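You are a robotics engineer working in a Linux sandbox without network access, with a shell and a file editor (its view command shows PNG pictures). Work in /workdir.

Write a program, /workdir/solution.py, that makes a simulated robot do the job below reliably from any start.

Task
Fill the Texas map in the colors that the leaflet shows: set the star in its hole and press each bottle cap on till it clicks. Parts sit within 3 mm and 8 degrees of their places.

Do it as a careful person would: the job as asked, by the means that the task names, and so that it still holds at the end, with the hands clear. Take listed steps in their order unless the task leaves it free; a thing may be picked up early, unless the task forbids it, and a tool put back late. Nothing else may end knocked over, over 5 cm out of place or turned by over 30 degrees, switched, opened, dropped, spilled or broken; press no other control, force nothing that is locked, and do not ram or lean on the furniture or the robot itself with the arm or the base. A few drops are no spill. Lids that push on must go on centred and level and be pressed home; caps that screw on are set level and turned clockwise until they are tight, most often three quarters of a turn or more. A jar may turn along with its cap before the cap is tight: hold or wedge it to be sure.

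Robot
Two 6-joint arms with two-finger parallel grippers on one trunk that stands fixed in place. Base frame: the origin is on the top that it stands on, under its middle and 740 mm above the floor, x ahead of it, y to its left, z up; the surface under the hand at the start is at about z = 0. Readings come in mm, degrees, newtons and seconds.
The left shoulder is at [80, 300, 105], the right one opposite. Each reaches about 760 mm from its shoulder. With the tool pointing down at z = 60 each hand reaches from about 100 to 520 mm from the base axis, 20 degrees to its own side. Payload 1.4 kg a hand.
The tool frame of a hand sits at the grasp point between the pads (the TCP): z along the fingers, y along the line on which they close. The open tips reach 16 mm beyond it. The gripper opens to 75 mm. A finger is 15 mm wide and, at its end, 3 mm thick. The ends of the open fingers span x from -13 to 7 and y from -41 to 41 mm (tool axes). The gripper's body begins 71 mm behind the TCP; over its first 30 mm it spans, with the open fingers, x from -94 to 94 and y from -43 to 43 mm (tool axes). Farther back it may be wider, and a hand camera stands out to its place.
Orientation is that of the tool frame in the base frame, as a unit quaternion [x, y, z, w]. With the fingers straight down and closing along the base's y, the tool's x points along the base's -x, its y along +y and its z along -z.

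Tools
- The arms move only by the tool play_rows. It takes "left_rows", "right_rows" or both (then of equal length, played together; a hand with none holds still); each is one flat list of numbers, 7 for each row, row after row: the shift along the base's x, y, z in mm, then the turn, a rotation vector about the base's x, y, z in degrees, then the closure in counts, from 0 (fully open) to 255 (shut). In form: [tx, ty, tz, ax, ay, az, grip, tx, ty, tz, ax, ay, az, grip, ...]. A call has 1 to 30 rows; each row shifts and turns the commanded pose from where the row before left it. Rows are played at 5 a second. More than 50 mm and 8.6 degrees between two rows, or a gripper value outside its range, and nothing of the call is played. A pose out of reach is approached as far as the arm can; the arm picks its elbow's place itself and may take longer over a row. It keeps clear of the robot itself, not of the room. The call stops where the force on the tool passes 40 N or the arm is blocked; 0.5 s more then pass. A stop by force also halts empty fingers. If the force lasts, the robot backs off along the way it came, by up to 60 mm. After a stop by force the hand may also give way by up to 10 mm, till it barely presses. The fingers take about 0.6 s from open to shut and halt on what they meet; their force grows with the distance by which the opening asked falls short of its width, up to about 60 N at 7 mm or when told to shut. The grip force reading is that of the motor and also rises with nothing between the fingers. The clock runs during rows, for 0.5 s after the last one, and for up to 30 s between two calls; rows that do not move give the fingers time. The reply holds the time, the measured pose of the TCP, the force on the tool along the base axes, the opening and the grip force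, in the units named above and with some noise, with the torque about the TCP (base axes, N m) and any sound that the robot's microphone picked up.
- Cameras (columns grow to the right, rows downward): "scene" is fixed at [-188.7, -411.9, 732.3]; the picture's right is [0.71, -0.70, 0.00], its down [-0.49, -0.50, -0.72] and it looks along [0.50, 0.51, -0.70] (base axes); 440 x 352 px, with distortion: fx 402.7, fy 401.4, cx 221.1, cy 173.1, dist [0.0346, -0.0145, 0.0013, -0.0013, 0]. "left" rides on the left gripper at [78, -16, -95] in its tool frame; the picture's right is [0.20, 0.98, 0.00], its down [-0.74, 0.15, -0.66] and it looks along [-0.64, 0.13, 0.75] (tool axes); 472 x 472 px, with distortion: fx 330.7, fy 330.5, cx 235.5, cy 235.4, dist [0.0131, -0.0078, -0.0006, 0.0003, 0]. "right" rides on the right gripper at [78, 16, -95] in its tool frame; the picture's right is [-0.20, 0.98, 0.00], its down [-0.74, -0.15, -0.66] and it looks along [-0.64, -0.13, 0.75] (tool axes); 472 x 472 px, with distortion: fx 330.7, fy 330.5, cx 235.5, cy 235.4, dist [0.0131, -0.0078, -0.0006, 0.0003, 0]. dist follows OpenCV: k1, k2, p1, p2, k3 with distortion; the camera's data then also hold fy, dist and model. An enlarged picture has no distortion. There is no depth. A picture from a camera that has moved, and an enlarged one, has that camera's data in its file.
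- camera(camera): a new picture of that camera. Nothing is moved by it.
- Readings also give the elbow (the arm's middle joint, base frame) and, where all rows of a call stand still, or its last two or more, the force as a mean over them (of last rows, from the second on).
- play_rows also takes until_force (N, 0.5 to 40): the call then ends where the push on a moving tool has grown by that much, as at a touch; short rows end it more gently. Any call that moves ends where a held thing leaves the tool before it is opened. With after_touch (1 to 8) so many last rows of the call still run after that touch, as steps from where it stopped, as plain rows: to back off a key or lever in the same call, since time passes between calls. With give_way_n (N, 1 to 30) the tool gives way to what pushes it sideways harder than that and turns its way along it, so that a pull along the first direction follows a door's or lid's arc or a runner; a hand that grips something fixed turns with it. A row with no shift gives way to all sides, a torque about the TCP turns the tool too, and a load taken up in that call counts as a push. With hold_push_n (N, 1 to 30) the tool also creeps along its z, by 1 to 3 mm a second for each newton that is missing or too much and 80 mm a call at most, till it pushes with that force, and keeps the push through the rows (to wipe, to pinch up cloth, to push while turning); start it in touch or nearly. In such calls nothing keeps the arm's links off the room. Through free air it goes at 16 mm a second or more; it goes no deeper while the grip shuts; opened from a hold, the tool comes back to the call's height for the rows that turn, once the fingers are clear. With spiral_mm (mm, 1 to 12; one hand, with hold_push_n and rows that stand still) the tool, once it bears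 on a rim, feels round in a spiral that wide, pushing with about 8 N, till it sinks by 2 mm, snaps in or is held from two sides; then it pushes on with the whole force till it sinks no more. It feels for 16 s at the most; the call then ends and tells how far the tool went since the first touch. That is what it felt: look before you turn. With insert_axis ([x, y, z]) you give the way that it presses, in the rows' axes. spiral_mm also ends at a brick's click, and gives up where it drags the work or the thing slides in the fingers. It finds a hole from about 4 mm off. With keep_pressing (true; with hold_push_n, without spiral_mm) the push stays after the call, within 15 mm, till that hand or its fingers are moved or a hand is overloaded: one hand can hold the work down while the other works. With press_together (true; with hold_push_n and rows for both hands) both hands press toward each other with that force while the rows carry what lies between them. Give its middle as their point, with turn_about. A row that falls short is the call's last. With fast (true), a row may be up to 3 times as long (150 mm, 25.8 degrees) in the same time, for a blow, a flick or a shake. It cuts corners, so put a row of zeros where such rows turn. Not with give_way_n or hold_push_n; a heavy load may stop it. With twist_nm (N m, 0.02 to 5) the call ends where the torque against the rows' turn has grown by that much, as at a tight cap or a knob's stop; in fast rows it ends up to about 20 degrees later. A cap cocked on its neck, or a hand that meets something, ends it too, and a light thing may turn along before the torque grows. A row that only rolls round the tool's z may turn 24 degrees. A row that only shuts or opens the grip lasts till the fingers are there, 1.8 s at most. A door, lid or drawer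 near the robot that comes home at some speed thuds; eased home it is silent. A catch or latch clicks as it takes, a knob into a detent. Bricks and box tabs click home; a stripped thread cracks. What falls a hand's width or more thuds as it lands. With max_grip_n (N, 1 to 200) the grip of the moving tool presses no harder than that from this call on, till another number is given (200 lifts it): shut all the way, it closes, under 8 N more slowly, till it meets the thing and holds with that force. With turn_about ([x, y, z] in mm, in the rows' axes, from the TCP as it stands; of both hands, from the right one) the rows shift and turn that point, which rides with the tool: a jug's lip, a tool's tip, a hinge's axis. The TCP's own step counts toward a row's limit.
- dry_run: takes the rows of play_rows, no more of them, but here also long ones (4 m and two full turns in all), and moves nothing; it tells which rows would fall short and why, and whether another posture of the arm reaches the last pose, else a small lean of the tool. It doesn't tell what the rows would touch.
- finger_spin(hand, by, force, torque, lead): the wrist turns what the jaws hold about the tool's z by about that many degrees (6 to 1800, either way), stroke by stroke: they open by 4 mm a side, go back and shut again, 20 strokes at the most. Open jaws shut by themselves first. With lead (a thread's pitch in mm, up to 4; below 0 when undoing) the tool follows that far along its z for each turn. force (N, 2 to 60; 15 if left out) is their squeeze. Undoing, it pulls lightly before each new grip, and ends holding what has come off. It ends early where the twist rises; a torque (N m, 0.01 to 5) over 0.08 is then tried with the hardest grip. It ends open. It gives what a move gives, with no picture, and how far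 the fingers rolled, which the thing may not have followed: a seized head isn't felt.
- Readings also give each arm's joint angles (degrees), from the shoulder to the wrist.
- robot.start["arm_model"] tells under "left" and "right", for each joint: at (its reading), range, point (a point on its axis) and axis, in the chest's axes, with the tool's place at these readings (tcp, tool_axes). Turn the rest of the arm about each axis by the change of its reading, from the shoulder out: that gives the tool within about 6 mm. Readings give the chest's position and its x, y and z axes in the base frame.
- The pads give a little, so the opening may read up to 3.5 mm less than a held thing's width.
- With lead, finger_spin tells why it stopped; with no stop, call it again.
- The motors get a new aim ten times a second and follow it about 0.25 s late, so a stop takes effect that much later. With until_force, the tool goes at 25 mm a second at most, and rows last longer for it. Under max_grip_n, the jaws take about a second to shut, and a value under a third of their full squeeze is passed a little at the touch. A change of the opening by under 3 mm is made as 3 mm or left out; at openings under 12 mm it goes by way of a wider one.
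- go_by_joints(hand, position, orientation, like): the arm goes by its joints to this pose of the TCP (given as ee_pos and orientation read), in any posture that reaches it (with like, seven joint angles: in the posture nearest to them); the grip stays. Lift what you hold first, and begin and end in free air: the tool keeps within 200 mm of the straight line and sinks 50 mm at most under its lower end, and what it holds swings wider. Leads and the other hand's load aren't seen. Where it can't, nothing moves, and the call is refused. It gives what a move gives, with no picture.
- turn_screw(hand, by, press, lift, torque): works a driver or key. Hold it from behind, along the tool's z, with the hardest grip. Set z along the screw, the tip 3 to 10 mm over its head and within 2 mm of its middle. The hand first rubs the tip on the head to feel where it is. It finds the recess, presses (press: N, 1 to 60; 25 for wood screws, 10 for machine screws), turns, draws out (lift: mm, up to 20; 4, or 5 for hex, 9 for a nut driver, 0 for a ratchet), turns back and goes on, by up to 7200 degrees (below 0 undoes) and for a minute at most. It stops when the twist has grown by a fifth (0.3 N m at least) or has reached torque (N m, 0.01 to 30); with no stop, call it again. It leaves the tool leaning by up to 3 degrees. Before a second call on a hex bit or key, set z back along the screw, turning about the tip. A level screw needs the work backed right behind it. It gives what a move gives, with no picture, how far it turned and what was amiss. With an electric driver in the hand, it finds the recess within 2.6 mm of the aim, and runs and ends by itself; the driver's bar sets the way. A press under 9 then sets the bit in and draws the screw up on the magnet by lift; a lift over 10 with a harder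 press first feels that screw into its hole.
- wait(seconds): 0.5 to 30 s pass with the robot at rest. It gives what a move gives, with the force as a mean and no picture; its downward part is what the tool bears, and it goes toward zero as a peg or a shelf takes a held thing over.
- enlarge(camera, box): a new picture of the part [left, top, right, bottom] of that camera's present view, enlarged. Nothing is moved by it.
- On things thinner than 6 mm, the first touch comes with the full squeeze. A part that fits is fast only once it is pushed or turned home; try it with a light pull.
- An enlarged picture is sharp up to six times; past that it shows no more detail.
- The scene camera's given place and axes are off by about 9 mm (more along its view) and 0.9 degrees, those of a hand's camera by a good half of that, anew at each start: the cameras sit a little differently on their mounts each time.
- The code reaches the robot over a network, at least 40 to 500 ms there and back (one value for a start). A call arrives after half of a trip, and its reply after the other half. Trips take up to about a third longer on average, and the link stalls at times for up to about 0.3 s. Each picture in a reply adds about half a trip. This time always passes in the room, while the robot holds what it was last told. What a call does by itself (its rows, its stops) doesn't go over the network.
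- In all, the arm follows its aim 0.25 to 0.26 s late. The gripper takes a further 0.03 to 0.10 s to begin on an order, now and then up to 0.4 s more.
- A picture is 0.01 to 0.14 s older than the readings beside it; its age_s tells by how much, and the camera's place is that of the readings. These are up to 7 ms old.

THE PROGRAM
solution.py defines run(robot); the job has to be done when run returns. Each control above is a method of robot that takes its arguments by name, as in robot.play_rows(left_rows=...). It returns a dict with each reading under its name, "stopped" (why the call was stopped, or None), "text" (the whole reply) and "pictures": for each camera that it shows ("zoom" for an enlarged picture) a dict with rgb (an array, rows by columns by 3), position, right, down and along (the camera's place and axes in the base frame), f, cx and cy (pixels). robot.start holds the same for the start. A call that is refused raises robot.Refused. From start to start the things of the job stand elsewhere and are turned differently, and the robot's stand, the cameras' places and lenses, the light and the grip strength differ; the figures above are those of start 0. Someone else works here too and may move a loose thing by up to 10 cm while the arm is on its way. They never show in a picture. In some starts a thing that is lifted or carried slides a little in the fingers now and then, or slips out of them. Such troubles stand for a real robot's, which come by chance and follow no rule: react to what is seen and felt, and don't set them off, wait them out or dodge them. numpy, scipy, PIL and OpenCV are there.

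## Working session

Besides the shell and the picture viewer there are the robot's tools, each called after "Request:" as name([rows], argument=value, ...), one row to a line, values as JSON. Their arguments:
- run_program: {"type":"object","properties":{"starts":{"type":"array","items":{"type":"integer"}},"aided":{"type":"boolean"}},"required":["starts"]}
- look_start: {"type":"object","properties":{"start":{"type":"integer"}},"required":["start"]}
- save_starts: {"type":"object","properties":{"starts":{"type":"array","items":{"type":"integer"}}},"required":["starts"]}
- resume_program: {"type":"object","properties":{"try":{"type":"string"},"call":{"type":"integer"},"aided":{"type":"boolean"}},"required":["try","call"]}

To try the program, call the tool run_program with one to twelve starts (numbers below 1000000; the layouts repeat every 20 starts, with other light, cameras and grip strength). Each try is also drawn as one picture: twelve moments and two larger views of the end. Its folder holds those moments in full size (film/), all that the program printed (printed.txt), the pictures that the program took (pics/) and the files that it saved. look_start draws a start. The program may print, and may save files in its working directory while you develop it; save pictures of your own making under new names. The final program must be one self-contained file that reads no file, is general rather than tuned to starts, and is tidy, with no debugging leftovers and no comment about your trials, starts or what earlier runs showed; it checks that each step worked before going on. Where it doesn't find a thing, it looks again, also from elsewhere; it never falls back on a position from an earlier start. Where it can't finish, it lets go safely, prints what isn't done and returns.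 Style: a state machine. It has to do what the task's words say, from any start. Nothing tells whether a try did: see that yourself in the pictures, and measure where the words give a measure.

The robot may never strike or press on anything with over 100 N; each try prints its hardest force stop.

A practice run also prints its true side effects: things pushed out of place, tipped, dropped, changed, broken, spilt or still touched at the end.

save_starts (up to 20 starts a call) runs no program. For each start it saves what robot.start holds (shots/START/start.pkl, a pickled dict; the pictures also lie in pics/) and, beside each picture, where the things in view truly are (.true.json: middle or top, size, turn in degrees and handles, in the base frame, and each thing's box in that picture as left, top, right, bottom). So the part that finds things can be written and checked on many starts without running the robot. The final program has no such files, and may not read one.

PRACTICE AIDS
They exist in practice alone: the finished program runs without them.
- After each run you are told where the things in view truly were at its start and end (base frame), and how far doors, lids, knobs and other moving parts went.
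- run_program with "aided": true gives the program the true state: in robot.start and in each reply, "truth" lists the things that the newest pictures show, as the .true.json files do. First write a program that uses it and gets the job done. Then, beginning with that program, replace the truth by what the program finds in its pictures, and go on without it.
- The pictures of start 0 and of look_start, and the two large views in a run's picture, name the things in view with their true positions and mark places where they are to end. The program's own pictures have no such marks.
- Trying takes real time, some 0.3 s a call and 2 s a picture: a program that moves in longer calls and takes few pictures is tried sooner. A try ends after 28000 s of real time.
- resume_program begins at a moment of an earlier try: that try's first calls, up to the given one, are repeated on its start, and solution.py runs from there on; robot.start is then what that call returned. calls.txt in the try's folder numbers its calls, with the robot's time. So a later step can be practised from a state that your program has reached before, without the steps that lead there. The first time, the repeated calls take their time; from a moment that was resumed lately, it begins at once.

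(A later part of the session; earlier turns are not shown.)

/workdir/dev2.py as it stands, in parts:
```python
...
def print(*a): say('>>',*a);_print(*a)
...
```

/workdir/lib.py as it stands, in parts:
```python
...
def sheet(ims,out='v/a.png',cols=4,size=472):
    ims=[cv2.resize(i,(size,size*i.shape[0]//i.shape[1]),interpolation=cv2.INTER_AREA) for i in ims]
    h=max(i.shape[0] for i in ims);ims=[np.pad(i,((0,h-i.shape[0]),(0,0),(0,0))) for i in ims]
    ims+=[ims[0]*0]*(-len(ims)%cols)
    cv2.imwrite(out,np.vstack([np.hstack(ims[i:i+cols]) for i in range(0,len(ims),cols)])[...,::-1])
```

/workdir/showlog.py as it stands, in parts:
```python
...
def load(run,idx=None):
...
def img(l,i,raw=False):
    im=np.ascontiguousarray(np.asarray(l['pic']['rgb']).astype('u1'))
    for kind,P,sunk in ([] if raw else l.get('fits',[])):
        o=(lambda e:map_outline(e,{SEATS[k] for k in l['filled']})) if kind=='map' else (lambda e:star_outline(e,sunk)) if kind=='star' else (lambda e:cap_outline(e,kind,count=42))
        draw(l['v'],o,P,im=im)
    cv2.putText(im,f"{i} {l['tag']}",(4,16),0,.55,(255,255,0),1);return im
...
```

```bash
cd /workdir && f(){ grep -v "choose\|take_stock\|misfit\| map 0\|NONE \[.* 20\. \]\|\] wide" | cut -c1-140; }; echo ==44; tac runs/026_start44/trace.txt | sed '/DROP/q' | tac | f | head -32; for s in 32 41; do echo ==$s; tac runs/026_start$s/trace.txt | sed '/DROP/q' | tac | grep "wide" | grep -v "star 30" | cut -c1-90 | awk '$4!="" && (/NONE/ || NR<3)' | head -14; done
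```

```text
==44
  DROP row 4 of 6 [465.3  46.5  52.8]
>> setback in carry: emulated: the held thing left the tool
recover #152 t=179 cpu=12 l 1 [465.6  46.3  54.2] lean 30 roll 5 load -2.0 w 0.0
approach #157 t=183 cpu=12 l 1 [444.6  57.4  81.7] lean 20 roll 0 load -2.0 w 74.5
   [61] zoom blue 1 NONE [436.1   4.4  12. ]
   [61] zoom blue 11 0.92 89 [424.5  14.5  25.6] tilt 0.3 hand [25.8  1.6 24.4] -15.0 w 40.6
   [62] zoom blue 1 NONE [424.5  14.5  28.6]
   [62] zoom blue 11 NONE [424.5  14.5  28.6]
   [62] zoom blue* 1 0.82 80 [423.9  13.6  26.5] tilt 0.2 hand [ 5.4 -0.9 33.4] -9.8 w 40.6
close_in #163 t=192 cpu=14 l 1 [424.8  14.   60.3] lean 10 roll -46 load 1.2 w 40.6
   [63] zoom blue 1 NONE [423.9  13.6  29.5]
   [63] zoom blue 11 NONE [423.9  13.6  29.5]
   [63] zoom blue* 1 NONE [423.9  13.6  29.5]
>> setback in close_in: the cap is not where it was
recover #165 t=194 cpu=14 l 1 [422.9  13.2  33.4] lean 10 roll -46 load 9.2 w 40.6
approach #179 t=212 cpu=16 l 1 [263.  288.3  84. ] lean 0 roll 0 load 0.7 w 74.5
   [68] zoom blue 1 NONE [431.2  11.8  15.8]
   [68] zoom blue 11 NONE [431.2  11.8  15.8]
   [68] zoom blue* 1 0.89 93 [429.1  16.6  23.6] tilt 167.8 hand [12.1  9.2 27. ] 9.5 w 40.6
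close_in #182 t=218 cpu=16 l 1 [430.3   7.3  53.1] lean 22 roll 38 load -0.3 w 40.6
       RESIDUAL #183 [ -1.5  -1.1 -10.4  -0.    1.   -0.4] [37.7 37.  70.9 52.2 97.  36.1]
   [69] zoom blue 1 NONE [429.7  16.6  20.6]
   [69] zoom blue 11 0.88 88 [424.7  15.4  22.8] tilt 0.3 hand [10.2 -2.   9.6] -18.3 w 40.6
>> setback in close_in: the cap does not lie as it seemed to
recover #184 t=220 cpu=17 l 1 [431.5  17.7  35.1] lean 18 roll 38 load 15.8 w 40.6
       RESIDUAL #185 [ 0.9  0.4  9.  -0.  -0.7  0.1] [37.7 37.4 67.8 55.5 96.7 36.1]
approach #185 t=221 cpu=17 l 1 [430.6  17.3  46. ] lean 17 roll 38 load -1.0 w 40.6
   [70] zoom blue 1 NONE [424.7  15.4  25.8]
   [70] zoom blue 11 NONE [424.7  15.4  25.8]
   [70] zoom blue* 1 0.84 83 [423.4  14.   25.8] tilt 0.2 hand [ 5.9 -1.5 32.9] -9.9 w 40.6
close_in #188 t=227 cpu=17 l 1 [424.7  13.6  59.3] lean 10 roll -57 load -0.7 w 40.6
   [71] zoom blue 1 NONE [423.4  14.   28.8]
==32
   [126] wide white 10 0.99 75 [ 312.3 -311.6   15.7] tilt 1.4 hand [-13.4 111.   76.3] -1
   [127] wide white 10 0.96 89 [ 311.  -310.9   15.1] tilt 2.0 hand [22.3 76.3 78.3] -1.3 
   [134] wide white 10 NONE [616.7  -5.5  20. ]
   [144] wide white 10 NONE [620.5  94.   20. ]
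   [145] wide white 10 NONE [516.6 268.2  20. ]
   [156] wide white 10 NONE [240.2 357.   20. ]
==41
   [92] wide white 10 1.00 82 [247.4 -42.6  -9.6] tilt 7.6 hand [-122.6  148.7   95.1] -6.
   [96] wide white 10 1.00 77 [326.5  33.4  -3.5] tilt 7.2 hand [ -3.1 120.5  92.9] -16.3 
   [113] wide red 10 NONE [604.9  53.7  20. ]
   [117] wide red 10 NONE [604.2   3.9  20. ]
   [126] wide white 10 NONE [262.3 313.   20. ]
```

```bash
cd /workdir && for s in 32 41; do tac runs/026_start$s/trace.txt | sed '/DROP/q' | tac | grep -m1 "wide"| cut -c1-40; done; python3 - <<'E'
from showlog import *
ims=[]
for run,idx in(('026_start44',[61,62,63,69]),('026_start32',[124,125]),('026_start41',[78,79])):
    L=load(run,idx);ims+=[img(L[i],i) for i in idx]
    print([(i,L[i]['tag'],L[i]['call']) for i in idx])
sheet(ims,cols=4,size=400)
E
grep -n "DROP" -A3 runs/026_start32/trace.txt | tail -3 | cut -c1-80;grep -n "DROP" -A3 runs/026_start41/trace.txt | tail -3 | cut -c1-80
```

```text
   [126] wide white 10 0.99 75 [ 312.3 -
   [92] wide star 30 NONE [440.2 -54.2  
[(61, 'zoom', 160), (62, 'zoom', 163), (63, 'zoom', 165), (69, 'zoom', 184)]
[(124, 'wide', 353), (125, 'wide', 358)]
[(78, 'zoom', 185), (79, 'wide', 189)]
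336->> setback in carry: emulated: the held thing left the tool
337-recover #348 t=438 cpu=19 l 6 [405.7   1.1  54.6] lean 10 roll -4 load -1.3 
338-take_stock #350 t=440 cpu=19 l 6 [405.9   1.2  55.1] lean 10 roll -4 load -1
176->> setback in carry: emulated: the held thing left the tool
177-recover #213 t=232 cpu=19 r 2 [414.9 -39.2  55.2] lean 13 roll -0 load 1.5 w
178-take_stock #215 t=234 cpu=19 r 2 [414.9 -39.2  55.1] lean 13 roll -0 load -0
```

View /workdir/v/a.png

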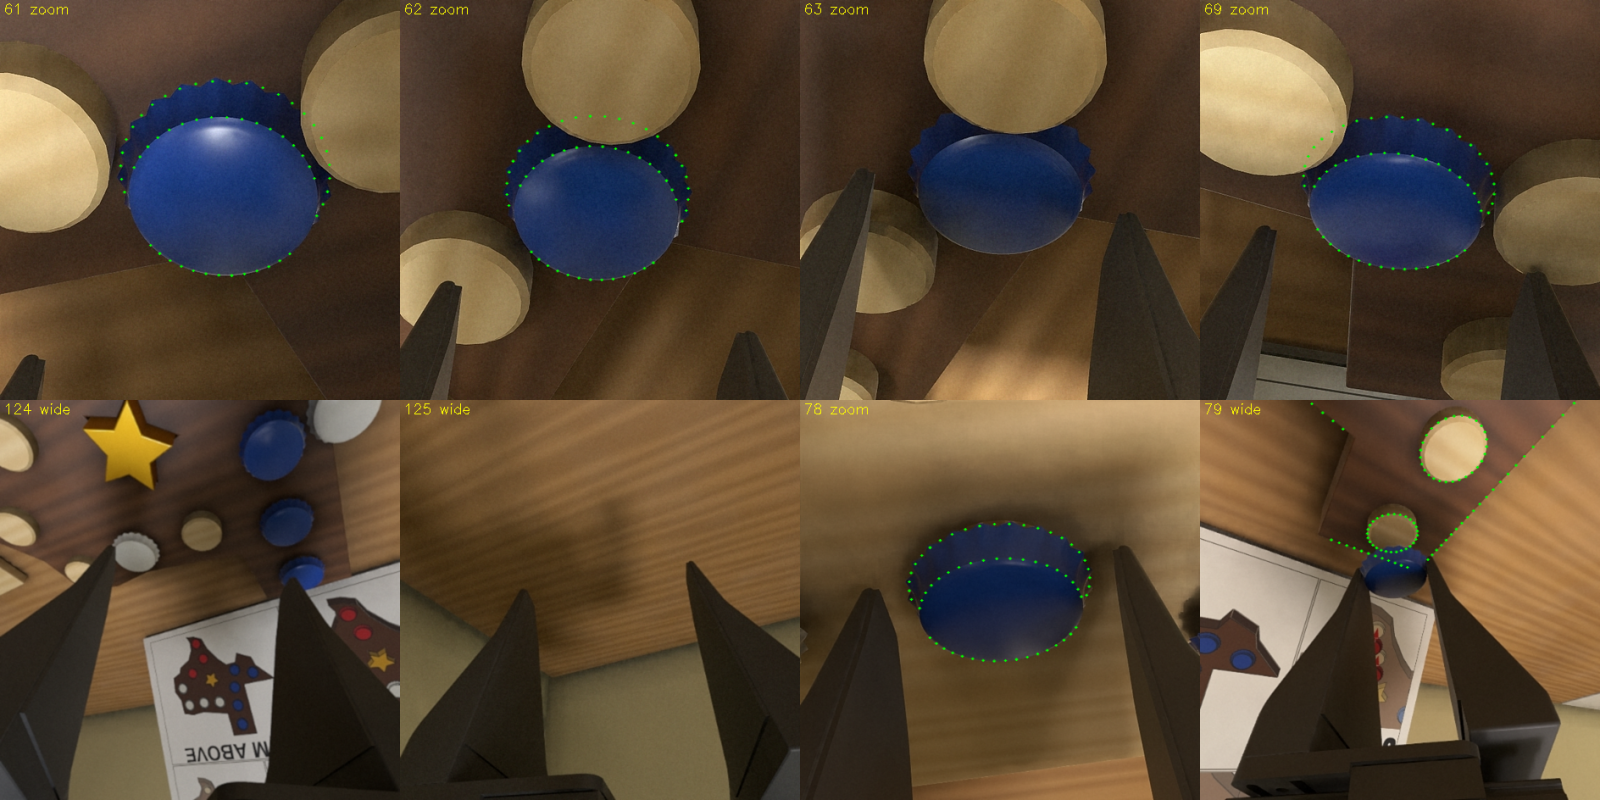

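```bash
cd /workdir && wc -l src/*.py && cat build.sh && cat src/a_base.py
```

```text
  136 src/a_base.py
  405 src/b_vision.py
  335 src/c_arm.py
  704 src/d_job.py
 1580 total
#!/bin/sh
cd /workdir; cat src/[a-y]_*.py "$@" > solution.py; python3 -m py_compile solution.py
"""Fills the Texas bottle cap map: the star first, then the blue, white and red caps.

Lengths are in mm and angles in degrees. A pose is a 4 x 4 matrix. The pose of a
hand is that of its pinch: the point midway between the very ends of the fingers.
"""
import copy
import itertools
from collections import Counter, namedtuple

import cv2
import numpy as np
from scipy.spatial.transform import Rotation

# ---------------------------------------------------------------- the parts

# The map's own frame: x east, y north, z up from the table.
PEGS = np.array([
    [-35.7, 115.9], [-35.7, 68.0], [-39.4, 22.0], [-50.4, -22.2], [-98.3, -6.5],
    [14.0, 53.2], [61.8, 48.6], [109.6, 48.6], [120.6, -0.2],
    [78.3, -36.0], [34.2, -70.0], [47.0, -116.0]])
LEAFLET = ["blue"] * 5 + ["white"] * 4 + ["red"] * 3
OUTLINE = np.array([
    [-110.2, -23.5], [-103.7, -45.9], [-67.0, -64.2], [-56.9, -42.3], [-30.2, -40.3],
    [-8.9, -60.7], [15.7, -95.4], [26.9, -126.0], [51.3, -138.2], [74.3, -141.6],
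    [66.2, -123.2], [68.1, -100.1], [83.1, -75.3], [115.0, -58.8], [119.5, -45.1],
    [145.3, -34.0], [149.2, 5.2], [134.4, 31.4], [131.7, 69.5], [101.2, 76.1],
    [69.6, 72.3], [38.1, 77.8], [-1.9, 85.6], [-4.4, 141.4], [-68.5, 141.6],
    [-66.9, 18.1], [-149.8, 17.5]])
MAP_TOP = 26.0
PEG_RADIUS, PEG_RIM, PEG_TOP = 12.7, 33.85, 35.0
HOLE = np.array([23.0, -8.3])
HOLE_RADII, HOLE_FLOOR = (23.85, 11.95), 19.2
STAR_RADII, STAR_HEIGHT, STAR_BEVEL = (22.0, 11.0), 20.0, 0.55
CAP_HEIGHT, CAP_TEETH = 6.0, 21
CAP_SKIRT, CAP_CROWN = (15.53, 0.0), (13.66, 5.72)  # radius and height of the two rims
CAP_CREASE = (13.7, 5.5)                            # where the crown meets the fluted skirt
CAP_HOME = 31.8                                     # foot of a cap that is pressed home
CAP_STORED = 17.0                                   # foot of a cap on a peg board
BOARD_TOP, BOARD_PEG_TOP = 12.0, 20.0

# A part is a thing with the pose of its foot; a seat is a part's place on the map.
# The seats are in the leaflet's order.
Part = namedtuple("Part", "kind pose")
Seat = namedtuple("Seat", "kind place rim")
KINDS = ("star", "blue", "white", "red")
SEATS = [Seat("star", (*HOLE, HOLE_FLOOR), MAP_TOP)]
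SEATS += [Seat(colour, (*peg, CAP_HOME), PEG_TOP) for colour, peg in zip(LEAFLET, PEGS)]

# Weights of red, green and blue that make a thing stand out from the wood, and the
# weight of any other change of colour: the caps are glossy and mirror what is near.
TINT = {"blue": (-0.7, -0.3, 1.0, 0.2), "white": (-0.6, 0.0, 1.0, 0.1), "red": (0.6, -1.0, 0.0, 0.2),
        "star": (0.3, 0.3, -1.4, 0.0), "face": (-0.5, 1.0, 0.0, 0.0),
        "light": (0.3, 0.6, 0.1, 0.0), "finger": (-0.6, -0.4, 0.0, 0.0),
        "crease": (0.0, 0.0, 0.0, 1.0)}

# One finger in the pinch's frame, y measured outward from its pad.
FINGER_EDGE = np.array([
    [5.3, 24.2, -65.5], [5.2, 7.9, -26.8], [5.5, 2.8, 0.0], [5.5, 0.0, 0.0],
    [-5.5, 0.0, 0.0], [-14.5, 0.0, -10.0], [-31.1, 0.7, -30.0]])
FINGER_ROOT = np.array([[5.3, 0, -75], [5.3, 28, -75], [-58, 0, -66], [-58, 20, -66]])
FINGER_HULL = np.array([[5.5, 3, 0], [-5.5, 3, 0], [-14.5, 2, -10], [5.3, 5, -10],
                        [-24, 2, -22], [5.3, 7, -22]])
PINCH_IN_TOOL = np.array([1.5, 0.0, 16.0])
DOWN = np.diag([-1.0, 1.0, -1.0])


# ---------------------------------------------------------------- geometry

def rot(vector):
    return cv2.Rodrigues(np.radians(np.asarray(vector, float)))[0]


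def rotvec(matrix):
    return Rotation.from_matrix(matrix[:3, :3]).as_rotvec(degrees=True)


def pose(place=(0, 0, 0), turn=(0, 0, 0)):
    """A pose from a place and a rotation vector or matrix."""
    result = np.eye(4)
    result[:3, :3] = turn if np.ndim(turn) == 2 else rot(turn)
    result[:3, 3] = place
    return result


def inv(frame):
    return pose(-frame[:3, :3].T @ frame[:3, 3], frame[:3, :3].T)


def apply(frame, points):
    return np.asarray(points, float) @ frame[:3, :3].T + frame[:3, 3]


def nudged(frame, step):
    """The pose shifted along, and turned about, the base's axes."""
    turn = rot(step[3:]) if len(step) > 3 else np.eye(3)
    return pose(frame[:3, 3] + step[:3], turn @ frame[:3, :3])


def gap(target, frame):
    """The step that nudges a frame onto the target."""
    return np.r_[target[:3, 3] - frame[:3, 3], rotvec(target[:3, :3] @ frame[:3, :3].T)]


def norm(vector):
    return np.linalg.norm(vector, axis=-1)


def unit(vector):
    return vector / (norm(vector)[..., None] + 1e-9)


def yaw_of(frame):
    return np.degrees(np.arctan2(frame[1, 0] - frame[0, 1], frame[0, 0] + frame[1, 1]))


def tilt_of(frame):
    return np.degrees(np.arccos(np.clip(frame[2, 2], -1, 1)))


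def wrap(angle, period=360.0):
    return (angle + period / 2) % period - period / 2


def at_height(points, z):
    return np.c_[points, np.full(len(points), z)]


def ring(count):
    angles = np.linspace(0, 2 * np.pi, count, endpoint=False)
    return np.c_[np.cos(angles), np.sin(angles), np.zeros(count)]


def star_corners(radii):
    return np.roll(ring(20), -5, axis=0)[::2, :2] * np.tile(radii, 5)[:, None]
```

```bash
cd /workdir && cat src/b_vision.py
```

```text
# ---------------------------------------------------------------- pictures

class View:
    """A picture, its camera's pose, and the part of it that the own hand hides."""

    def __init__(self, picture, camera=None):
        self.image = cv2.GaussianBlur(np.asarray(picture["rgb"], np.float32), (0, 0), 0.7)
        self.size = np.array(self.image.shape[1::-1])
        self.focal = np.array([picture["f"], picture.get("fy", picture["f"])])
        self.centre = np.array([picture["cx"], picture["cy"]])
        self.dist = picture.get("dist", np.zeros(5))
        self.camera = stated_camera(picture) if camera is None else camera
        self.hidden = np.zeros(self.image.shape[:2], np.uint8)

    def project(self, points, frame=np.eye(4)):
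        seen = apply(inv(self.camera) @ frame, points)
        flat = np.clip(seen[..., :2] / np.maximum(seen[..., 2:], 1.0), -1.5, 1.5)
        x, y = flat[..., 0], flat[..., 1]
        r = x * x + y * y
        k1, k2, p1, p2, k3 = self.dist
        bent = np.stack([x * k + 2 * p1 * x * y + p2 * (r + 2 * x * x),
                         y * k + p1 * (r + 2 * y * y) + 2 * p2 * x * y], -1)
        return bent * self.focal + self.centre

    def scale(self, point):
        """Pixels to the millimetre at a point."""
        return self.focal[0] / max(apply(inv(self.camera), point)[2], 30.0)

    def box(self, point, radius):
        """The square of pixels round a point that is worth enlarging."""
        half = np.clip(radius * self.scale(point), self.size[0] / 12, self.size[1] / 2 - 1)
        middle = np.clip(self.project(point), half, self.size - half - 1)
        return [int(value) for value in (*(middle - half), *(middle + half))]

    def sample(self, pixels, image=None, order=cv2.INTER_CUBIC):
        return cv2.remap(self.image if image is None else image,
                         pixels.astype(np.float32), None, order,
                         borderMode=cv2.BORDER_REPLICATE)

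    def shows(self, pixels):
        inside = ((pixels > 2) & (pixels < self.size - 3)).all(-1)
        cells = np.clip(np.rint(pixels), 0, self.size - 1).astype(int)
        return inside & (self.hidden[cells[..., 1], cells[..., 0]] == 0)

    def hide(self, points, frame, margin=1.0):
        """Marks the convex hull of the points as hidden."""
        hull = cv2.convexHull(np.rint(self.project(points, frame)).astype(np.int32))
        cv2.fillConvexPoly(self.hidden, hull, 1)
        width = 2 * int(1.5 + margin * self.scale(apply(frame, points[0]))) + 1
        cv2.polylines(self.hidden, [hull], True, 1, width)

    def without(self, parts, margin=1.0):
        """The same view with some parts hidden."""
        view = copy.copy(self)
        view.hidden = self.hidden.copy()
        for part in parts:
            view.hide(hull_of(part.kind), part.pose, margin)
        return view

    def edges(self, pixels, normals, tints, reach):
        """How far along each normal its tint falls off, and whether it does so clearly."""
        steps = np.arange(-np.ceil(reach) - 1, np.ceil(reach) + 1.1, 0.5)
        colours = self.sample(pixels[:, None] + steps[:, None] * normals[:, None])
        change = colours[:, :-2] - colours[:, 2:]
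        fall = np.maximum((change * tints[:, None, :3]).sum(-1), tints[:, 3:] * abs(change).mean(-1))
        before, middle, after = fall[:, :-2], fall[:, 1:-1], fall[:, 2:]
        steps = steps[2:-2]
        strength = middle / (np.abs(colours[:, 2:-2]).mean(-1) + 15)
        strength *= (middle >= before) & (middle > after)
        best = (strength * np.exp(-0.5 * (steps / reach) ** 2)).argmax(1)
        pick = np.arange(len(best)), best
        bend = np.minimum(before[pick] - 2 * middle[pick] + after[pick], -1e-6)
        offset = steps[best] + 0.25 * (before[pick] - after[pick]) / bend
        return offset, strength[pick] > 0.03


def stated_camera(picture):
    axes = np.column_stack([picture["right"], picture["down"], picture["along"]])
    return pose(picture["position"], Rotation.from_matrix(axes).as_matrix())


# ---------------------------------------------------------------- outlines
# An outline is a table with a row for each sample of an edge that an eye sees:
# its point, its tangent (the thing lies to its left), its tint and its roughness in mm.

def edge_rows(points, tangents, tint, rough=0.0, sign=1):
    extra = np.r_[sign * np.array(TINT[tint]), rough]
    return np.c_[points, tangents, np.tile(extra, (len(points), 1))]


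def along(starts, ends, spacing):
    """Points and tangents spread along straight edges, clear of their corners."""
    counts = np.ceil(norm(ends - starts) / spacing).astype(int)
    edge = np.repeat(np.arange(len(starts)), counts)
    share = (np.arange(len(edge)) - (counts.cumsum() - counts)[edge] + 0.5) / counts[edge]
    runs = (ends - starts)[edge]
    return starts[edge] + (0.08 + 0.84 * share[:, None]) * runs, unit(runs)


def polygon(corners, z, spacing, eye):
    """Samples of a level polygon, and how squarely the wall under each faces the eye."""
    corners = at_height(corners, z)
    points, tangents = along(corners, np.roll(corners, -1, axis=0), spacing)
    facing = (unit(eye - points) * np.cross(tangents, [0, 0, 1])).sum(1)
    return points, tangents, facing


def peg_outline(eye, centre):
    out = ring(28)
    middle = np.r_[centre, PEG_RIM]
    slope = out @ (eye - middle) / max(eye[2] - PEG_RIM, 1.0)
    chamfer = (slope < -1)[:, None] * (PEG_TOP - PEG_RIM) * ([0, 0, 1] - out)
    return edge_rows(middle + PEG_RADIUS * out + chamfer, np.cross([0, 0, 1], out), "light")


def cap_outline(eye, colour, foot=np.zeros(3), count=105):
    out = ring(count)
    if eye[2] < foot[2]:
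        return edge_rows(foot + CAP_SKIRT[0] * out, np.cross(out, [0, 0, 1]), colour, 0.35)
    slope = out @ (eye - foot) / max(eye[2] - foot[2], 1.0)
    beyond = CAP_SKIRT[0] - CAP_CROWN[0] + slope * (CAP_CROWN[1] - CAP_SKIRT[1])
    edges = ((CAP_SKIRT, beyond > 0.4, colour, 0.35), (CAP_CROWN, beyond < -0.4, colour, 0.05),
             (CAP_CREASE, beyond > 3.0, "crease", 0.08))
    return np.vstack([edge_rows(foot + radius * out[seen] + [0, 0, z],
                                np.cross([0, 0, 1], out[seen]), tint, rough)
                      for (radius, z), seen, tint, rough in edges])


def on_silhouette(table):
    return table[:, 6:9].any(1)


def map_outline(eye, filled):
    parts = []
    for seat in SEATS[1:]:
        if seat in filled:
            rows = cap_outline(eye, seat.kind, np.array(seat.place), 32)
            rows[:, 10] += 0.15
            parts.append(rows[on_silhouette(rows)])
        else:
            parts.append(peg_outline(eye, seat.place[:2]))
    points, tangents, facing = polygon(OUTLINE, MAP_TOP, 5.5, eye)
    for seen, sign in ((facing < 0, -1), (facing > 0.15, 1)):
        parts.append(edge_rows(points[seen], tangents[seen], "light", 0.1, sign))
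    if SEATS[0] not in filled:
        points, tangents, facing = polygon(star_corners(HOLE_RADII) + HOLE, MAP_TOP, 4.0, eye)
        for seen, sign in ((facing > 0.05, 1), (facing < -0.2, -1)):
            parts.append(edge_rows(points[seen], tangents[seen], "light", 0.1, sign))
    return np.vstack(parts)


def star_blocks(points, eye):
    """Whether the star lies between the eye and each point, or behind the point."""
    corners = star_corners(STAR_RADII).astype(np.float32)
    blocked = np.zeros(len(points), bool)
    for z in np.linspace(0, STAR_HEIGHT, 15):
        share = (z - eye[2]) / np.minimum(points[:, 2] - eye[2], -1e-3)
        cut = eye[:2] + share[:, None] * (points - eye)[:, :2]
        angle = np.radians(np.abs(wrap(np.degrees(np.arctan2(cut[:, 0], cut[:, 1])), 72)))
        folded = norm(cut)[:, None] * np.c_[-np.sin(angle), np.cos(angle)] - corners[0]
        side = corners[1] - corners[0]
        blocked |= side[0] * folded[:, 1] - side[1] * folded[:, 0] > 0
    return blocked


def star_outline(eye, sunk=0.0):
    """The star's edges, leaving out those under the height to which it is sunk."""
    corners, parts = star_corners(STAR_RADII), []
    for z, up, spacing in ((STAR_HEIGHT, 1, 2.1), (0.0, -1, 3.0)):
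        points, tangents, facing = polygon(corners, z, spacing, eye)
        free = ~star_blocks(points + 0.7 * unit(np.cross(tangents, eye - points)), eye)
        steep = np.where(free, np.abs(facing) < unit(eye - points)[:, 2], 0.4)[:, None]
        points -= STAR_BEVEL * (steep * [0, 0, up] + (1 - steep) * np.cross(tangents, [0, 0, 1]))
        parts.append(edge_rows(points[free], tangents[free], "star", 0.05))
        if up > 0:
            parts.append(edge_rows(points[~free], tangents[~free], "face", 0.25))
    tips = corners[::2] * (1 - 0.5 * STAR_BEVEL / STAR_RADII[0])
    points, tangents = along(at_height(tips, 0.0), at_height(tips, STAR_HEIGHT), 4.0)
    tangents *= np.sign((np.cross(tangents, eye - points)[:, :2] * points[:, :2]).sum(1))[:, None]
    free = ~star_blocks(points + 0.9 * unit(np.cross(tangents, eye - points)), eye)
    table = np.vstack(parts + [edge_rows(points[free], tangents[free], "star", 0.05)])
    return table[table[:, 2] >= sunk]


def finger_outline(width):
    parts = []
    for side in (-1, 1):
        corners = (FINGER_EDGE + [0, width / 2, 0]) * [1, side, 1]
        for start, end, spacing in zip(corners, corners[1:], (4.3, 2.3, 1.5, 1.4, 1.7, 3.3)):
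            points, tangents = along(start[None], end[None], spacing)
            parts.append(edge_rows(points, side * tangents, "finger", 0.1))
    return np.vstack(parts)


# ---------------------------------------------------------------- fitting

class Fit:
    """Moves a thing's pose till its outline lies on the edges in a picture.

    leeway is how far the guess may be off, along and about the base's axes;
    reaches are the widths, in mm, of the successive searches for the edges.
    """

    def __init__(self, view, outline, guess, leeway, reaches):
        self.pose = guess
        prior = np.diag(1 / np.square(np.asarray(leeway, float)))
        self.share, self.count = 0.0, 0
        for reach in reaches:
            table = outline(apply(inv(self.pose), view.camera[:3, 3]))
            shown = view.shows(view.project(table[:, :3], self.pose))
            table = table[shown & (on_silhouette(table) | (reach <= 2))]
            if on_silhouette(table).sum() < 12:
                self.share, self.count = 0.0, 0
                return
            slopes, misses, noise, clear, span = self._match(view, table, reach)
            step, drift = np.zeros(6), gap(self.pose, guess)
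            for _ in range(5):
                left = misses - slopes @ step
                weight = clear / (noise ** 2 + (span / 5) ** 2 + (left / 1.5) ** 2)
                step = np.linalg.solve(slopes.T * weight @ slopes + prior,
                                       slopes.T * weight @ misses - prior @ drift)
            self.pose = nudged(self.pose, step)
            good = (clear & (np.abs(misses - slopes @ step) < 2.2 * noise))[on_silhouette(table)]
            self.share, self.count = good.mean(), int(good.sum())

    def _match(self, view, table, reach):
        points = apply(self.pose, table[:, :3])
        pixels = view.project(points)
        moves = np.stack([view.project(points + 0.1 * axis) - pixels for axis in np.eye(3)], -1) * 10
        heading = unit(np.einsum("nij,nj->ni", moves, table[:, 3:6] @ self.pose[:3, :3].T))
        normals = np.c_[-heading[:, 1], heading[:, 0]]
        pull = np.einsum("ni,nij->nj", normals, moves)
        slopes = np.c_[pull, np.radians(np.cross(points - self.pose[:3, 3], pull))]
        span = max(2.0, reach * np.median(norm(pull)))
        misses, clear = view.edges(pixels, normals, table[:, 6:10], span)
        clear &= view.shows(pixels + misses[:, None] * normals)
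        noise = np.hypot(0.4, (table[:, 10] + 0.04) * norm(pull))
        return slopes, misses, noise, clear, span - 2.0


class Plan:
    """A picture laid out on a level plane, with scores for round things on it."""

    CELL = 2.0

    def __init__(self, view, z, middle, radius):
        steps = np.arange(-radius, radius + 1, self.CELL)
        self.xy = np.stack(np.meshgrid(middle[0] + steps, middle[1] + steps, indexing="ij"), -1)
        pixels = view.project(np.dstack([self.xy, np.full(self.xy.shape[:2], z)]))
        sight = view.camera[:3, 3]
        self.valid = view.shows(pixels) & (norm(self.xy - sight[:2]) < 2.6 * (sight[2] - z))
        colours = np.maximum(view.sample(pixels, order=cv2.INTER_LINEAR), 0)
        self.red, self.green, self.blue = np.moveaxis(np.log(colours + 8), -1, 0)

    @staticmethod
    def shifted(layer, offset, fill):
        """The layer as read at the given offset in mm."""
        i, j = np.rint(np.asarray(offset) / Plan.CELL)
        return cv2.warpAffine(layer, np.float32([[1, 0, -j], [0, 1, -i]]), layer.shape[::-1],
                              flags=cv2.INTER_NEAREST, borderValue=fill)

    def _stands_out(self, layer, inner, outer):
        """By how much a disc exceeds nearly all of the ring around it."""
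        layer = np.where(self.valid, cv2.blur(layer, (3, 3)), np.nan).astype(np.float32)
        within = np.sort([self.shifted(layer, inner * way[:2], np.nan) for way in ring(6)], 0)
        around = -np.sort([-self.shifted(layer, outer * way[:2], np.nan) for way in ring(10)], 0)
        enough = np.isfinite(within[4]) & np.isfinite(around[5])
        return np.where(enough, within[1] - around[1], 0.0), np.nan_to_num(within[2])

    def score(self, kind):
        """From 0 to 1 for each cell: how much it looks like the middle of that kind of thing."""
        if kind == "peg":
            contrast, full = self._stands_out(self.green, 7, 18)[0], 0.5
        elif kind == "star":
            contrast, level = self._stands_out((self.red + self.green) / 2 - self.blue, 6, 31)
            contrast, full = contrast * (level > 0.8), 0.5
        elif kind == "red":
            contrast, level = self._stands_out(self.red - self.green, 8, 22)
            contrast, full = contrast * (level > 0.75), 0.6
        else:
            contrast, level = self._stands_out(self.blue - self.red, 8, 22)
            if kind == "blue":
                contrast, full = contrast * (level > 0.4), 0.8
            else:
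                bright = self._stands_out(self.blue, 8, 22)[0] > 0.1
                plain = np.abs(self._stands_out(self.green - self.red, 8, 22)[1]) < 0.2
                contrast, full = contrast * (np.abs(level) < 0.4) * bright * plain, 0.25
        return np.clip(contrast / full, 0, 1).astype(np.float32)

    def spots(self, kind):
        """The places of the things of one kind."""
        count, _, sizes, middles = cv2.connectedComponentsWithStats(
            (self.score(kind) > 0.5).astype(np.uint8))
        return [self.xy[0, 0] + self.CELL * middles[k, ::-1]
                for k in range(1, count) if sizes[k, cv2.CC_STAT_AREA] >= 5]

    def find_map(self, filled, yaws):
        """The poses at which the pattern of pegs and caps fits best, the best first."""
        kinds = [seat.kind if seat in filled else "peg" for seat in SEATS[1:]]
        scores = {kind: cv2.GaussianBlur(self.score(kind), (0, 0), 1.5) for kind in set(kinds)}
        found = []
        for yaw in yaws:
            offsets = PEGS @ rot([0, 0, yaw])[:2, :2].T
            votes = sum(self.shifted(scores[kind], offset, 0)
                        for kind, offset in zip(kinds, offsets))
            cell = np.unravel_index(votes.argmax(), votes.shape)
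            found.append((votes[cell], yaw, self.xy[cell]))
        found.sort(key=lambda entry: -entry[0])
        poses = []
        for votes, yaw, place in found:
            if votes > 1.5 and all(abs(wrap(yaw - yaw_of(other))) > 10 for other in poses):
                poses.append(pose(np.r_[place, 0], [0, 0, yaw]))
        return poses[:3]


def hull_of(kind):
    radius, height = (STAR_RADII[0], STAR_HEIGHT) if kind == "star" else (16.0, CAP_HEIGHT)
    return np.vstack([radius * ring(16), radius * ring(16) + [0, 0, height]])


def middle_of(part):
    return apply(part.pose, hull_of(part.kind).mean(0))


def has_teeth(view, colour, frame, bearing, rim):
    """Whether a cap's rim is toothed on the side that lies toward a bearing, in radians."""
    radius, z = rim
    scale = view.scale(frame[:3, 3])
    angles = bearing + np.radians(np.arange(-52, 53, 2))
    out = np.c_[np.cos(angles), np.sin(angles), np.zeros(len(angles))]
    pixels, beyond = (view.project(r * out + [0, 0, z], frame) for r in (radius, radius + 1))
    tints = np.tile(TINT[colour], (len(out), 1))
    misses, clear = view.edges(pixels, unit(beyond - pixels), tints, 1.2 * scale)
    ripple = (misses - np.polyval(np.polyfit(angles, misses, 4), angles)) / scale
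    depth = 2 * abs(np.mean(ripple.clip(-0.6, 0.6) * np.exp(1j * CAP_TEETH * angles)))
    return depth > 0.18 and clear.mean() > 0.85


def teeth_agree(view, colour, frame):
    """From above, a cap's near edge is toothed and its far edge smooth; from below, both are."""
    eye = apply(inv(frame), view.camera[:3, 3])
    if view.scale(frame[:3, 3]) < 4 or norm(eye[:2]) < 0.4 * abs(eye[2]):
        return True
    near = np.arctan2(eye[1], eye[0])
    if eye[2] < 0:
        return has_teeth(view, colour, frame, near + np.pi, CAP_SKIRT)
    return (has_teeth(view, colour, frame, near, CAP_SKIRT)
            and not has_teeth(view, colour, frame, near + np.pi, CAP_CROWN))


def best_fit(view, kind, guesses, shift, turn, sunk=0.0, by_teeth=True):
    """The best fit of a part from guesses that are off by about that shift and turn, or None."""
    def outline(eye):
        return star_outline(eye, sunk) if kind == "star" else cap_outline(eye, kind)

    reaches = (6, 6, 4.5, 3, 2, 1.2, 0.8) if shift > 4 else (2, 1.2, 0.8)
    best = None
    for guess in guesses:
        fit = Fit(view, outline, guess, [shift] * 3 + [turn] * 3, reaches)
        better = fit.count >= 30 and (best is None or fit.share > best.share)
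        if better and (kind == "star" or not by_teeth or teeth_agree(view, kind, fit.pose)):
            best = fit
            if fit.share > 0.93:
                break
    return best if best and best.share > (0.68 if kind == "star" else 0.8) else None


def lies(kind, middle):
    """The ways in which a part may lie with its middle at a point."""
    tilts = [rot(tilt) for tilt in ((0, 0, 0), *(22 * np.roll(ring(4), -1, axis=0)))]
    if kind == "star":
        turns = [tilt @ rot([0, 0, yaw]) for tilt in tilts for yaw in range(0, 72, 12)]
    else:
        turns = tilts + [tilt @ DOWN for tilt in tilts]
    return [pose(middle, turn) @ pose(-hull_of(kind).mean(0)) for turn in turns]


def find_parts(view, kind, middle, radius):
    """The parts of one kind that a picture shows round a place."""
    fits = [best_fit(view, kind, lies(kind, np.r_[spot, 20.0]), 8, 8 if kind == "star" else 3)
            for spot in Plan(view, 20.0, middle, radius).spots(kind)]
    return [Part(kind, fit.pose) for fit in fits if fit and -8 < fit.pose[2, 3] < PEG_TOP + 14]


def fit_map(view, filled, guess, leeway, reaches):
    return Fit(view, lambda eye: map_outline(eye, filled), guess, leeway, reaches)


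def find_map(view, filled, guess):
    """The map's fit in a hand's picture, near the guess or elsewhere; None if it isn't seen."""
    near = [2, 2, 2, 0.5, 0.5, 0.5], (4, 3, 2, 1, 0.7)
    fit = fit_map(view, filled, guess, *near)
    if fit.share < 0.85 and fit.count > 100:
        fit = fit_map(view, filled, fit.pose, *near)
    if fit.share > 0.7 and fit.count > 20:
        return fit
    plan = Plan(view, PEG_RIM, guess[:2, 3], 260)
    for yaws in (yaw_of(guess) + np.arange(-9, 10, 3), range(0, 360, 3)):
        for candidate in plan.find_map(filled, yaws):
            fit = fit_map(view, filled, candidate, [15, 15, 15, 4, 4, 4], (6, 5, 4, 3, 2, 1, 0.7))
            if fit.share > 0.75 and fit.count > 130:
                return fit
    return None
```

```bash
cd /workdir && cat src/c_arm.py
```

```text
# ---------------------------------------------------------------- the arms

JOINTS = [0, 1, 3, 4, 5, 6]
CRUISE = 55.0       # height at which the fingers, or what they hold, clear all parts
AMPLE = 4.0         # degrees of room to a joint's limit
TOUCH = 9.0         # newtons of load that the joints' friction does not explain


class Setback(Exception):
    """A step did not go as it should."""


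def raised(frame, height):
    return nudged(frame, [0, 0, max(height - frame[2, 3], 0)])


class Chain:
    """An arm's kinematics, from its joint angles to its tool."""

    def __init__(self, model, chest):
        self.rest = np.array(model["at"])[JOINTS]
        self.limits = np.array(model["range"])[JOINTS]
        self.points = np.array(model["point"])[JOINTS] + chest
        self.axes = unit(np.array(model["axis"])[JOINTS])
        axes = Rotation.from_matrix(np.array(model["tool_axes"]).T).as_matrix()
        self.home = pose(np.array(model["tcp"]) + chest, axes)

    def _walk(self, angles):
        frame, axes, points = np.eye(4), [], []
        for axis, point, turn in zip(self.axes, self.points, angles - self.rest):
            axes.append(frame[:3, :3] @ axis)
            points.append(apply(frame, point))
            turned = rot(axis * turn)
            frame = frame @ pose(point - turned @ point, turned)
        return frame @ self.home, np.array(axes), np.array(points)

    def tool(self, angles):
        return self._walk(angles)[0]

    def solve(self, target):
        """The joint angles nearest to a tool pose, and how far they fall short of it."""
        angles = self.rest.copy()
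        way = target[:2, 3] - self.points[0, :2]
        angles[0] = np.degrees(np.arctan2(way[1], way[0])) * self.axes[0, 2]
        scale = np.array([1, 1, 1, 3, 3, 3])
        for _ in range(40):
            frame, axes, points = self._walk(angles)
            miss = gap(target, frame) * scale
            if norm(miss) < 0.02:
                break
            slopes = np.c_[np.radians(np.cross(axes, frame[:3, 3] - points)), axes] * scale
            step = np.linalg.solve(slopes @ slopes.T + 0.02 * np.eye(6), slopes @ miss)
            angles = np.clip(angles + step / max(1, np.abs(step).max() / 25), *self.limits.T)
        return angles, norm(miss)


class Arm:
    """One arm, moved in terms of its pinch's true pose.

    The readings come from the motors and are off by a few degrees; errors holds the
    joints' offsets and the pinch's shift and turn, as learnt from the pictures.
    """

    def __init__(self, robot, side):
        self.robot, self.side = robot, side
        self.sign = 1 if side == "left" else -1
        start = robot.start
        self.chain = Chain(start["arm_model"][side], np.array(start["chest position"]))
        self.base = self.chain.points[0, :2]
        self.verge = abs(self.base[1]) + 25     # how far out to its own side the hand may go
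        self.errors = np.zeros(12)
        self.closure = 0.0
        self.parked = self.snapped = False
        self._read(start)
        self.mount = inv(self.pinch) @ stated_camera(start["pictures"][side])

    def _read(self, reply):
        turn = Rotation.from_quat(reply[self.side + "_orientation"]).as_matrix()
        self.reading = pose(reply[self.side + "_ee_pos"], turn)
        self.angles = np.array(reply[self.side + "_joint angles"])[JOINTS]
        self.width = reply[self.side + "_width"]
        self.load = reply[self.side + "_contact_force"][2]

    def _listen(self, reply):
        self.snapped |= any(line.startswith("heard") and ("snap" in line or "click" in line)
                            for line in reply["text"].splitlines())

    def pinch_with(self, errors):
        shift = self.chain.tool(self.angles + errors[:6]) @ inv(self.chain.tool(self.angles))
        return shift @ self.reading @ pose(PINCH_IN_TOOL + errors[6:9], errors[9:])

    @property
    def pinch(self):
        return self.pinch_with(self.errors)

    # ---- planning

    def _plan(self, pinch):
        """The reading at which the pinch has this pose, and the room its joints have left."""
        tool = pinch @ inv(pose(PINCH_IN_TOOL + self.errors[6:9], self.errors[9:]))
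        true, miss = self.chain.solve(tool)
        angles = true - self.errors[:6]
        room = np.minimum(angles - self.chain.limits[:, 0], self.chain.limits[:, 1] - angles)
        room[2] = (room[2] - 12) / 2    # a straight elbow cannot be steered
        room[3] /= 3.5                  # the wrist can meet its stop well before it reads so
        reading = self.chain.tool(angles) @ inv(self.chain.tool(true)) @ tool
        return reading, -miss if miss > 0.5 else room.min()

    def _clearance(self, pinch):
        """How far the camera and the gripper's rail stay from the own shoulder."""
        points = apply(pinch, [[100, -22 * self.sign, -130], [-14, 31, -74], [-14, -31, -74]])
        return (norm(points[:, :2] - self.base) - [66, 105, 105]).min()

    def room(self, pinch):
        """About how many degrees the arm is from a limit at this pose; below 0 it is past one."""
        outermost = (self.sign * apply(pinch, [[0, 0, -60], [0, 0, -220]])[:, 1]).max()
        room = min(self._clearance(pinch), self.verge - outermost) / 3
        return room if room < 0 else min(room, self._plan(pinch)[1])

    def reach(self, place):
        return norm(np.asarray(place[:2]) - self.base)

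    def heading(self, place):
        way = np.asarray(place[:2]) - self.base
        return np.degrees(np.arctan2(way[1], way[0]))

    def roll(self, pinch):
        return wrap(yaw_of(pinch @ pose(turn=DOWN)) - self.heading(pinch[:3, 3]))

    def aim(self, place, lean=0.0, roll=0.0):
        """The pinch at a place, the fingers leaning away from the shoulder."""
        return pose(place, rot([0, 0, self.heading(place) + roll]) @ rot([0, -lean, 0]) @ DOWN)

    def roomiest(self, pinches, height=CRUISE):
        """The first pose with ample room there and at a height over it, else the best one."""
        best, most = None, -np.inf
        for pinch in pinches:
            room = self.room(raised(pinch, height))
            if room > most:
                room = min(room, self.room(pinch))
            if room > most:
                best, most = pinch, room
            if most >= AMPLE:
                break
        return best, most

    # ---- moving

    def play(self, steps, **options):
        """Plays rows of steps. Tells why they were stopped, if they were."""
        rows = [float(value) for step in steps for value in (*step, self.closure)]
        reply = self.robot.play_rows(**{self.side + "_rows": rows}, **options)
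        self._read(reply)
        self._listen(reply)
        self.parked = False
        return reply["stopped"]

    def go(self, *pinches, stride=30.0):
        """Moves the pinch through free air, along straight lines through the given poses."""
        steps, last = [], self.reading
        for pinch in pinches:
            reading = self._plan(pinch)[0]
            step = gap(reading, last)
            count = int(np.ceil(max(norm(step[:3]) / stride, norm(step[3:]) / 8.0, 1e-3)))
            steps += [step / count] * count
            last = reading
        steps.append(np.zeros(6))
        for first in range(0, len(steps), 30):
            stopped = self.play(steps[first:first + 30])
            if stopped:
                raise Setback(stopped)

    def settle(self, pinch):
        """Moves to a pose, making up for the soft joints. Tells whether the way was free."""
        for _ in range(3):
            step = gap(pinch, self.pinch)
            if norm(step[:2]) < 0.5 and abs(step[2]) < 0.8 and norm(step[3:]) < 0.7:
                break
            self.go(pinch, stride=10.0)
            if self.load > TOUCH:
                return False
        return True

    def ease_off(self):
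        """Lifts the hand till it barely bears on what is under it."""
        for _ in range(6):
            if self.load > TOUCH / 3:
                self.sink(-1.2)

    def sink(self, depth):
        """Lowers the commanded pose, whatever the hand bears on."""
        count = int(np.ceil(abs(depth) / 2.5))
        if count:
            return self.play([[0, 0, -depth / count, 0, 0, 0]] * count + [np.zeros(6)])

    def rise(self, height=CRUISE):
        if self.pinch[2, 3] < height - 4:
            self.go(nudged(self.pinch, [0, 0, 4]), raised(self.pinch, height), stride=12.0)

    def travel(self, pinch, height=CRUISE):
        """Swings round the shoulder to a pose, or to over it, no lower than a height."""
        self.rise(height)
        ends = self.pinch, raised(pinch, height)
        polar = np.array([[self.reach(end[:3, 3]), self.heading(end[:3, 3]), end[2, 3],
                           self.roll(end)] for end in ends])
        leans = [rotvec(rot([0, 0, -heading - roll]) @ end[:3, :3] @ DOWN)
                 for end, (_, heading, _, roll) in zip(ends, polar)]
        start, finish = np.c_[polar, leans]
        step = gap(*ends)
        count = int(np.ceil(max(norm(step[:3]) / 26, norm(step[3:]) / 7, 1e-3)))
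        ways = []
        for share in np.arange(1, count) / count:
            reach, heading, z, roll, *lean = start + share * (finish - start)
            outward = rot([0, 0, heading])[:, 0]
            way = pose(np.r_[self.base, z] + reach * outward,
                       rot([0, 0, heading + roll]) @ rot(lean) @ DOWN)
            while self._clearance(way) < 8:
                way = nudged(way, 4 * outward)
            ways.append(way)
        self.go(*ways, ends[1], stride=40.0)

    def swing(self, pinch):
        """Moves along a straight line in the joints' angles, for great turns of the wrist."""
        in_tool = pose(PINCH_IN_TOOL)
        start, finish = (self.chain.solve(end @ inv(in_tool))[0] for end in (self.pinch, pinch))
        ways = np.linspace(start, finish, int(np.abs(finish - start).max() / 5) + 2)[1:-1]
        self.go(*(self.chain.tool(angles) @ in_tool for angles in ways), pinch, stride=40.0)

    def park(self):
        if not self.parked:
            ways = (rot([0, 0, heading * self.sign])[:, 0] for heading in range(35, -1, -5))
            self.travel(self.roomiest(self.aim(np.r_[self.base, 100] + 245 * outward, 8)
                                      for outward in ways)[0])
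            self.parked = True

    def open_to(self, width):
        closure = float(np.clip((76.0 - width) / 0.3, 0, 255))
        if closure != self.closure:
            self.closure = closure
            self.play([np.zeros(6)])

    def shut(self, force):
        self.closure = 255.0
        self.play([np.zeros(6)] * 2, max_grip_n=force)

    # ---- looking

    def face(self, place, distance, rolls=(0, 35, -35, 65, -65)):
        """Brings a place into the clear part of the camera's view. Tells whether it could."""
        sight = apply(self.mount, distance * unit(np.array([0, -0.28, 1])))
        pinch, room = self.roomiest(self.aim(place, lean, roll * self.sign) @ pose(-sight)
                                    for lean in (0, 10, 20, 30) for roll in rolls)
        if room > 0:
            self.travel(pinch, min(self.pinch[2, 3], pinch[2, 3]).clip(CRUISE))
        return room > 0

    def look(self, around=None, radius=None):
        """A picture of the hand's camera: all of it, or enlarged round a point."""
        pinch = self.pinch
        if around is None:
            reply = self.robot.camera(camera=self.side)
        else:
            wide = View(self.robot.start["pictures"][self.side], pinch @ self.mount)
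            reply = self.robot.enlarge(camera=self.side, box=wide.box(around, radius))
        self._listen(reply)
        view = View(reply["pictures"][self.side if around is None else "zoom"], pinch @ self.mount)
        finger = np.vstack([FINGER_EDGE, FINGER_ROOT]) + [0, self.width / 2, 0]
        for side in (-1, 1):
            view.hide(finger[1:7] * [1, side, 1], pinch)
            view.hide(finger[[1, 0, 6, 7, 8, 9, 10]] * [1, side, 1], pinch)
        view.hide(np.array(list(itertools.product((-40, 8), (-90, 90), (-70, -90)))), pinch)
        return view

    def find_fingers(self, picture):
        """Places the camera relative to the open fingers. Tells whether they were seen."""
        view, table = View(picture, self.mount), finger_outline(self.width)
        across = np.cross(table[:, 3:6], self.mount[:3, 3] - table[:, :3])
        rims = np.stack([table[:, :3] + reach * unit(across) for reach in (-1.2, 1.2)])
        shifts = np.array(list(itertools.product(np.arange(-18, 18.1, 1.5), repeat=3)))
        shade = np.log(np.maximum(view.image[..., 0], 0) + 10)
        inner, outer = (view.sample(view.project(rim + shifts[:, None]), shade, cv2.INTER_LINEAR)
                        for rim in rims)
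        guess = pose(shifts[np.clip(outer - inner, -0.1, 0.4).sum(1).argmax()])
        fit = Fit(view, lambda eye: table, guess, [5, 5, 5, 0.3, 0.3, 0.3], (2, 1.5, 1, 0.7))
        if fit.share > 0.7:
            self.mount = inv(fit.pose) @ self.mount
        return fit.share > 0.7


class Survey:
    """A Kalman filter over the errors of both arms and the place of the map."""

    def __init__(self, arms):
        self.arms = arms
        self.state = np.zeros(27)
        self.spread = np.diag(np.square(([2.0] * 6 + [2.0] * 3 + [0.5] * 3) * 2 + [1.0] * 3))

    @property
    def map(self):
        return pose(np.r_[self.state[24:26], 0], [0, 0, self.state[26]])

    def put_map(self, frame):
        self.state[24:] = *frame[:2, 3], yaw_of(frame)
        self.spread[24:, :] = self.spread[:, 24:] = 0
        self.spread[24:, 24:] = np.diag(np.square([15.0, 15.0, 2.0]))

    def learn(self, arm, seen):
        """Takes in the map's pose as this arm sees it; too great a surprise means it was moved."""
        part = slice(0, 12) if arm is self.arms[0] else slice(12, 24)
        on_map = inv(seen) @ arm.pinch

        def miss(state):
            frame = pose(np.r_[state[24:26], 0], [0, 0, state[26]])
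            return gap(frame @ on_map, arm.pinch_with(state[part]))

        def linear(state):
            left = miss(state)
            slopes = np.array([(left - miss(state + 0.01 * axis)) / 0.01 for axis in np.eye(27)]).T
            noise = np.diag(np.square([0.9] * 3 + [0.25] * 3))
            return left, slopes, np.linalg.inv(slopes @ self.spread @ slopes.T + noise)

        self.spread[24:, 24:] += np.diag(np.square([0.2, 0.2, 0.05]))
        left, _, trust = linear(self.state)
        if left @ trust @ left > 50:
            self.put_map(seen)
        state = self.state
        for _ in range(2):
            left, slopes, trust = linear(state)
            gain = self.spread @ slopes.T @ trust
            state = self.state + gain @ (left + slopes @ (state - self.state))
        self.state, self.spread = state, self.spread - gain @ slopes @ self.spread
        for index, each in enumerate(self.arms):
            each.errors = state[12 * index:12 * index + 12]
```

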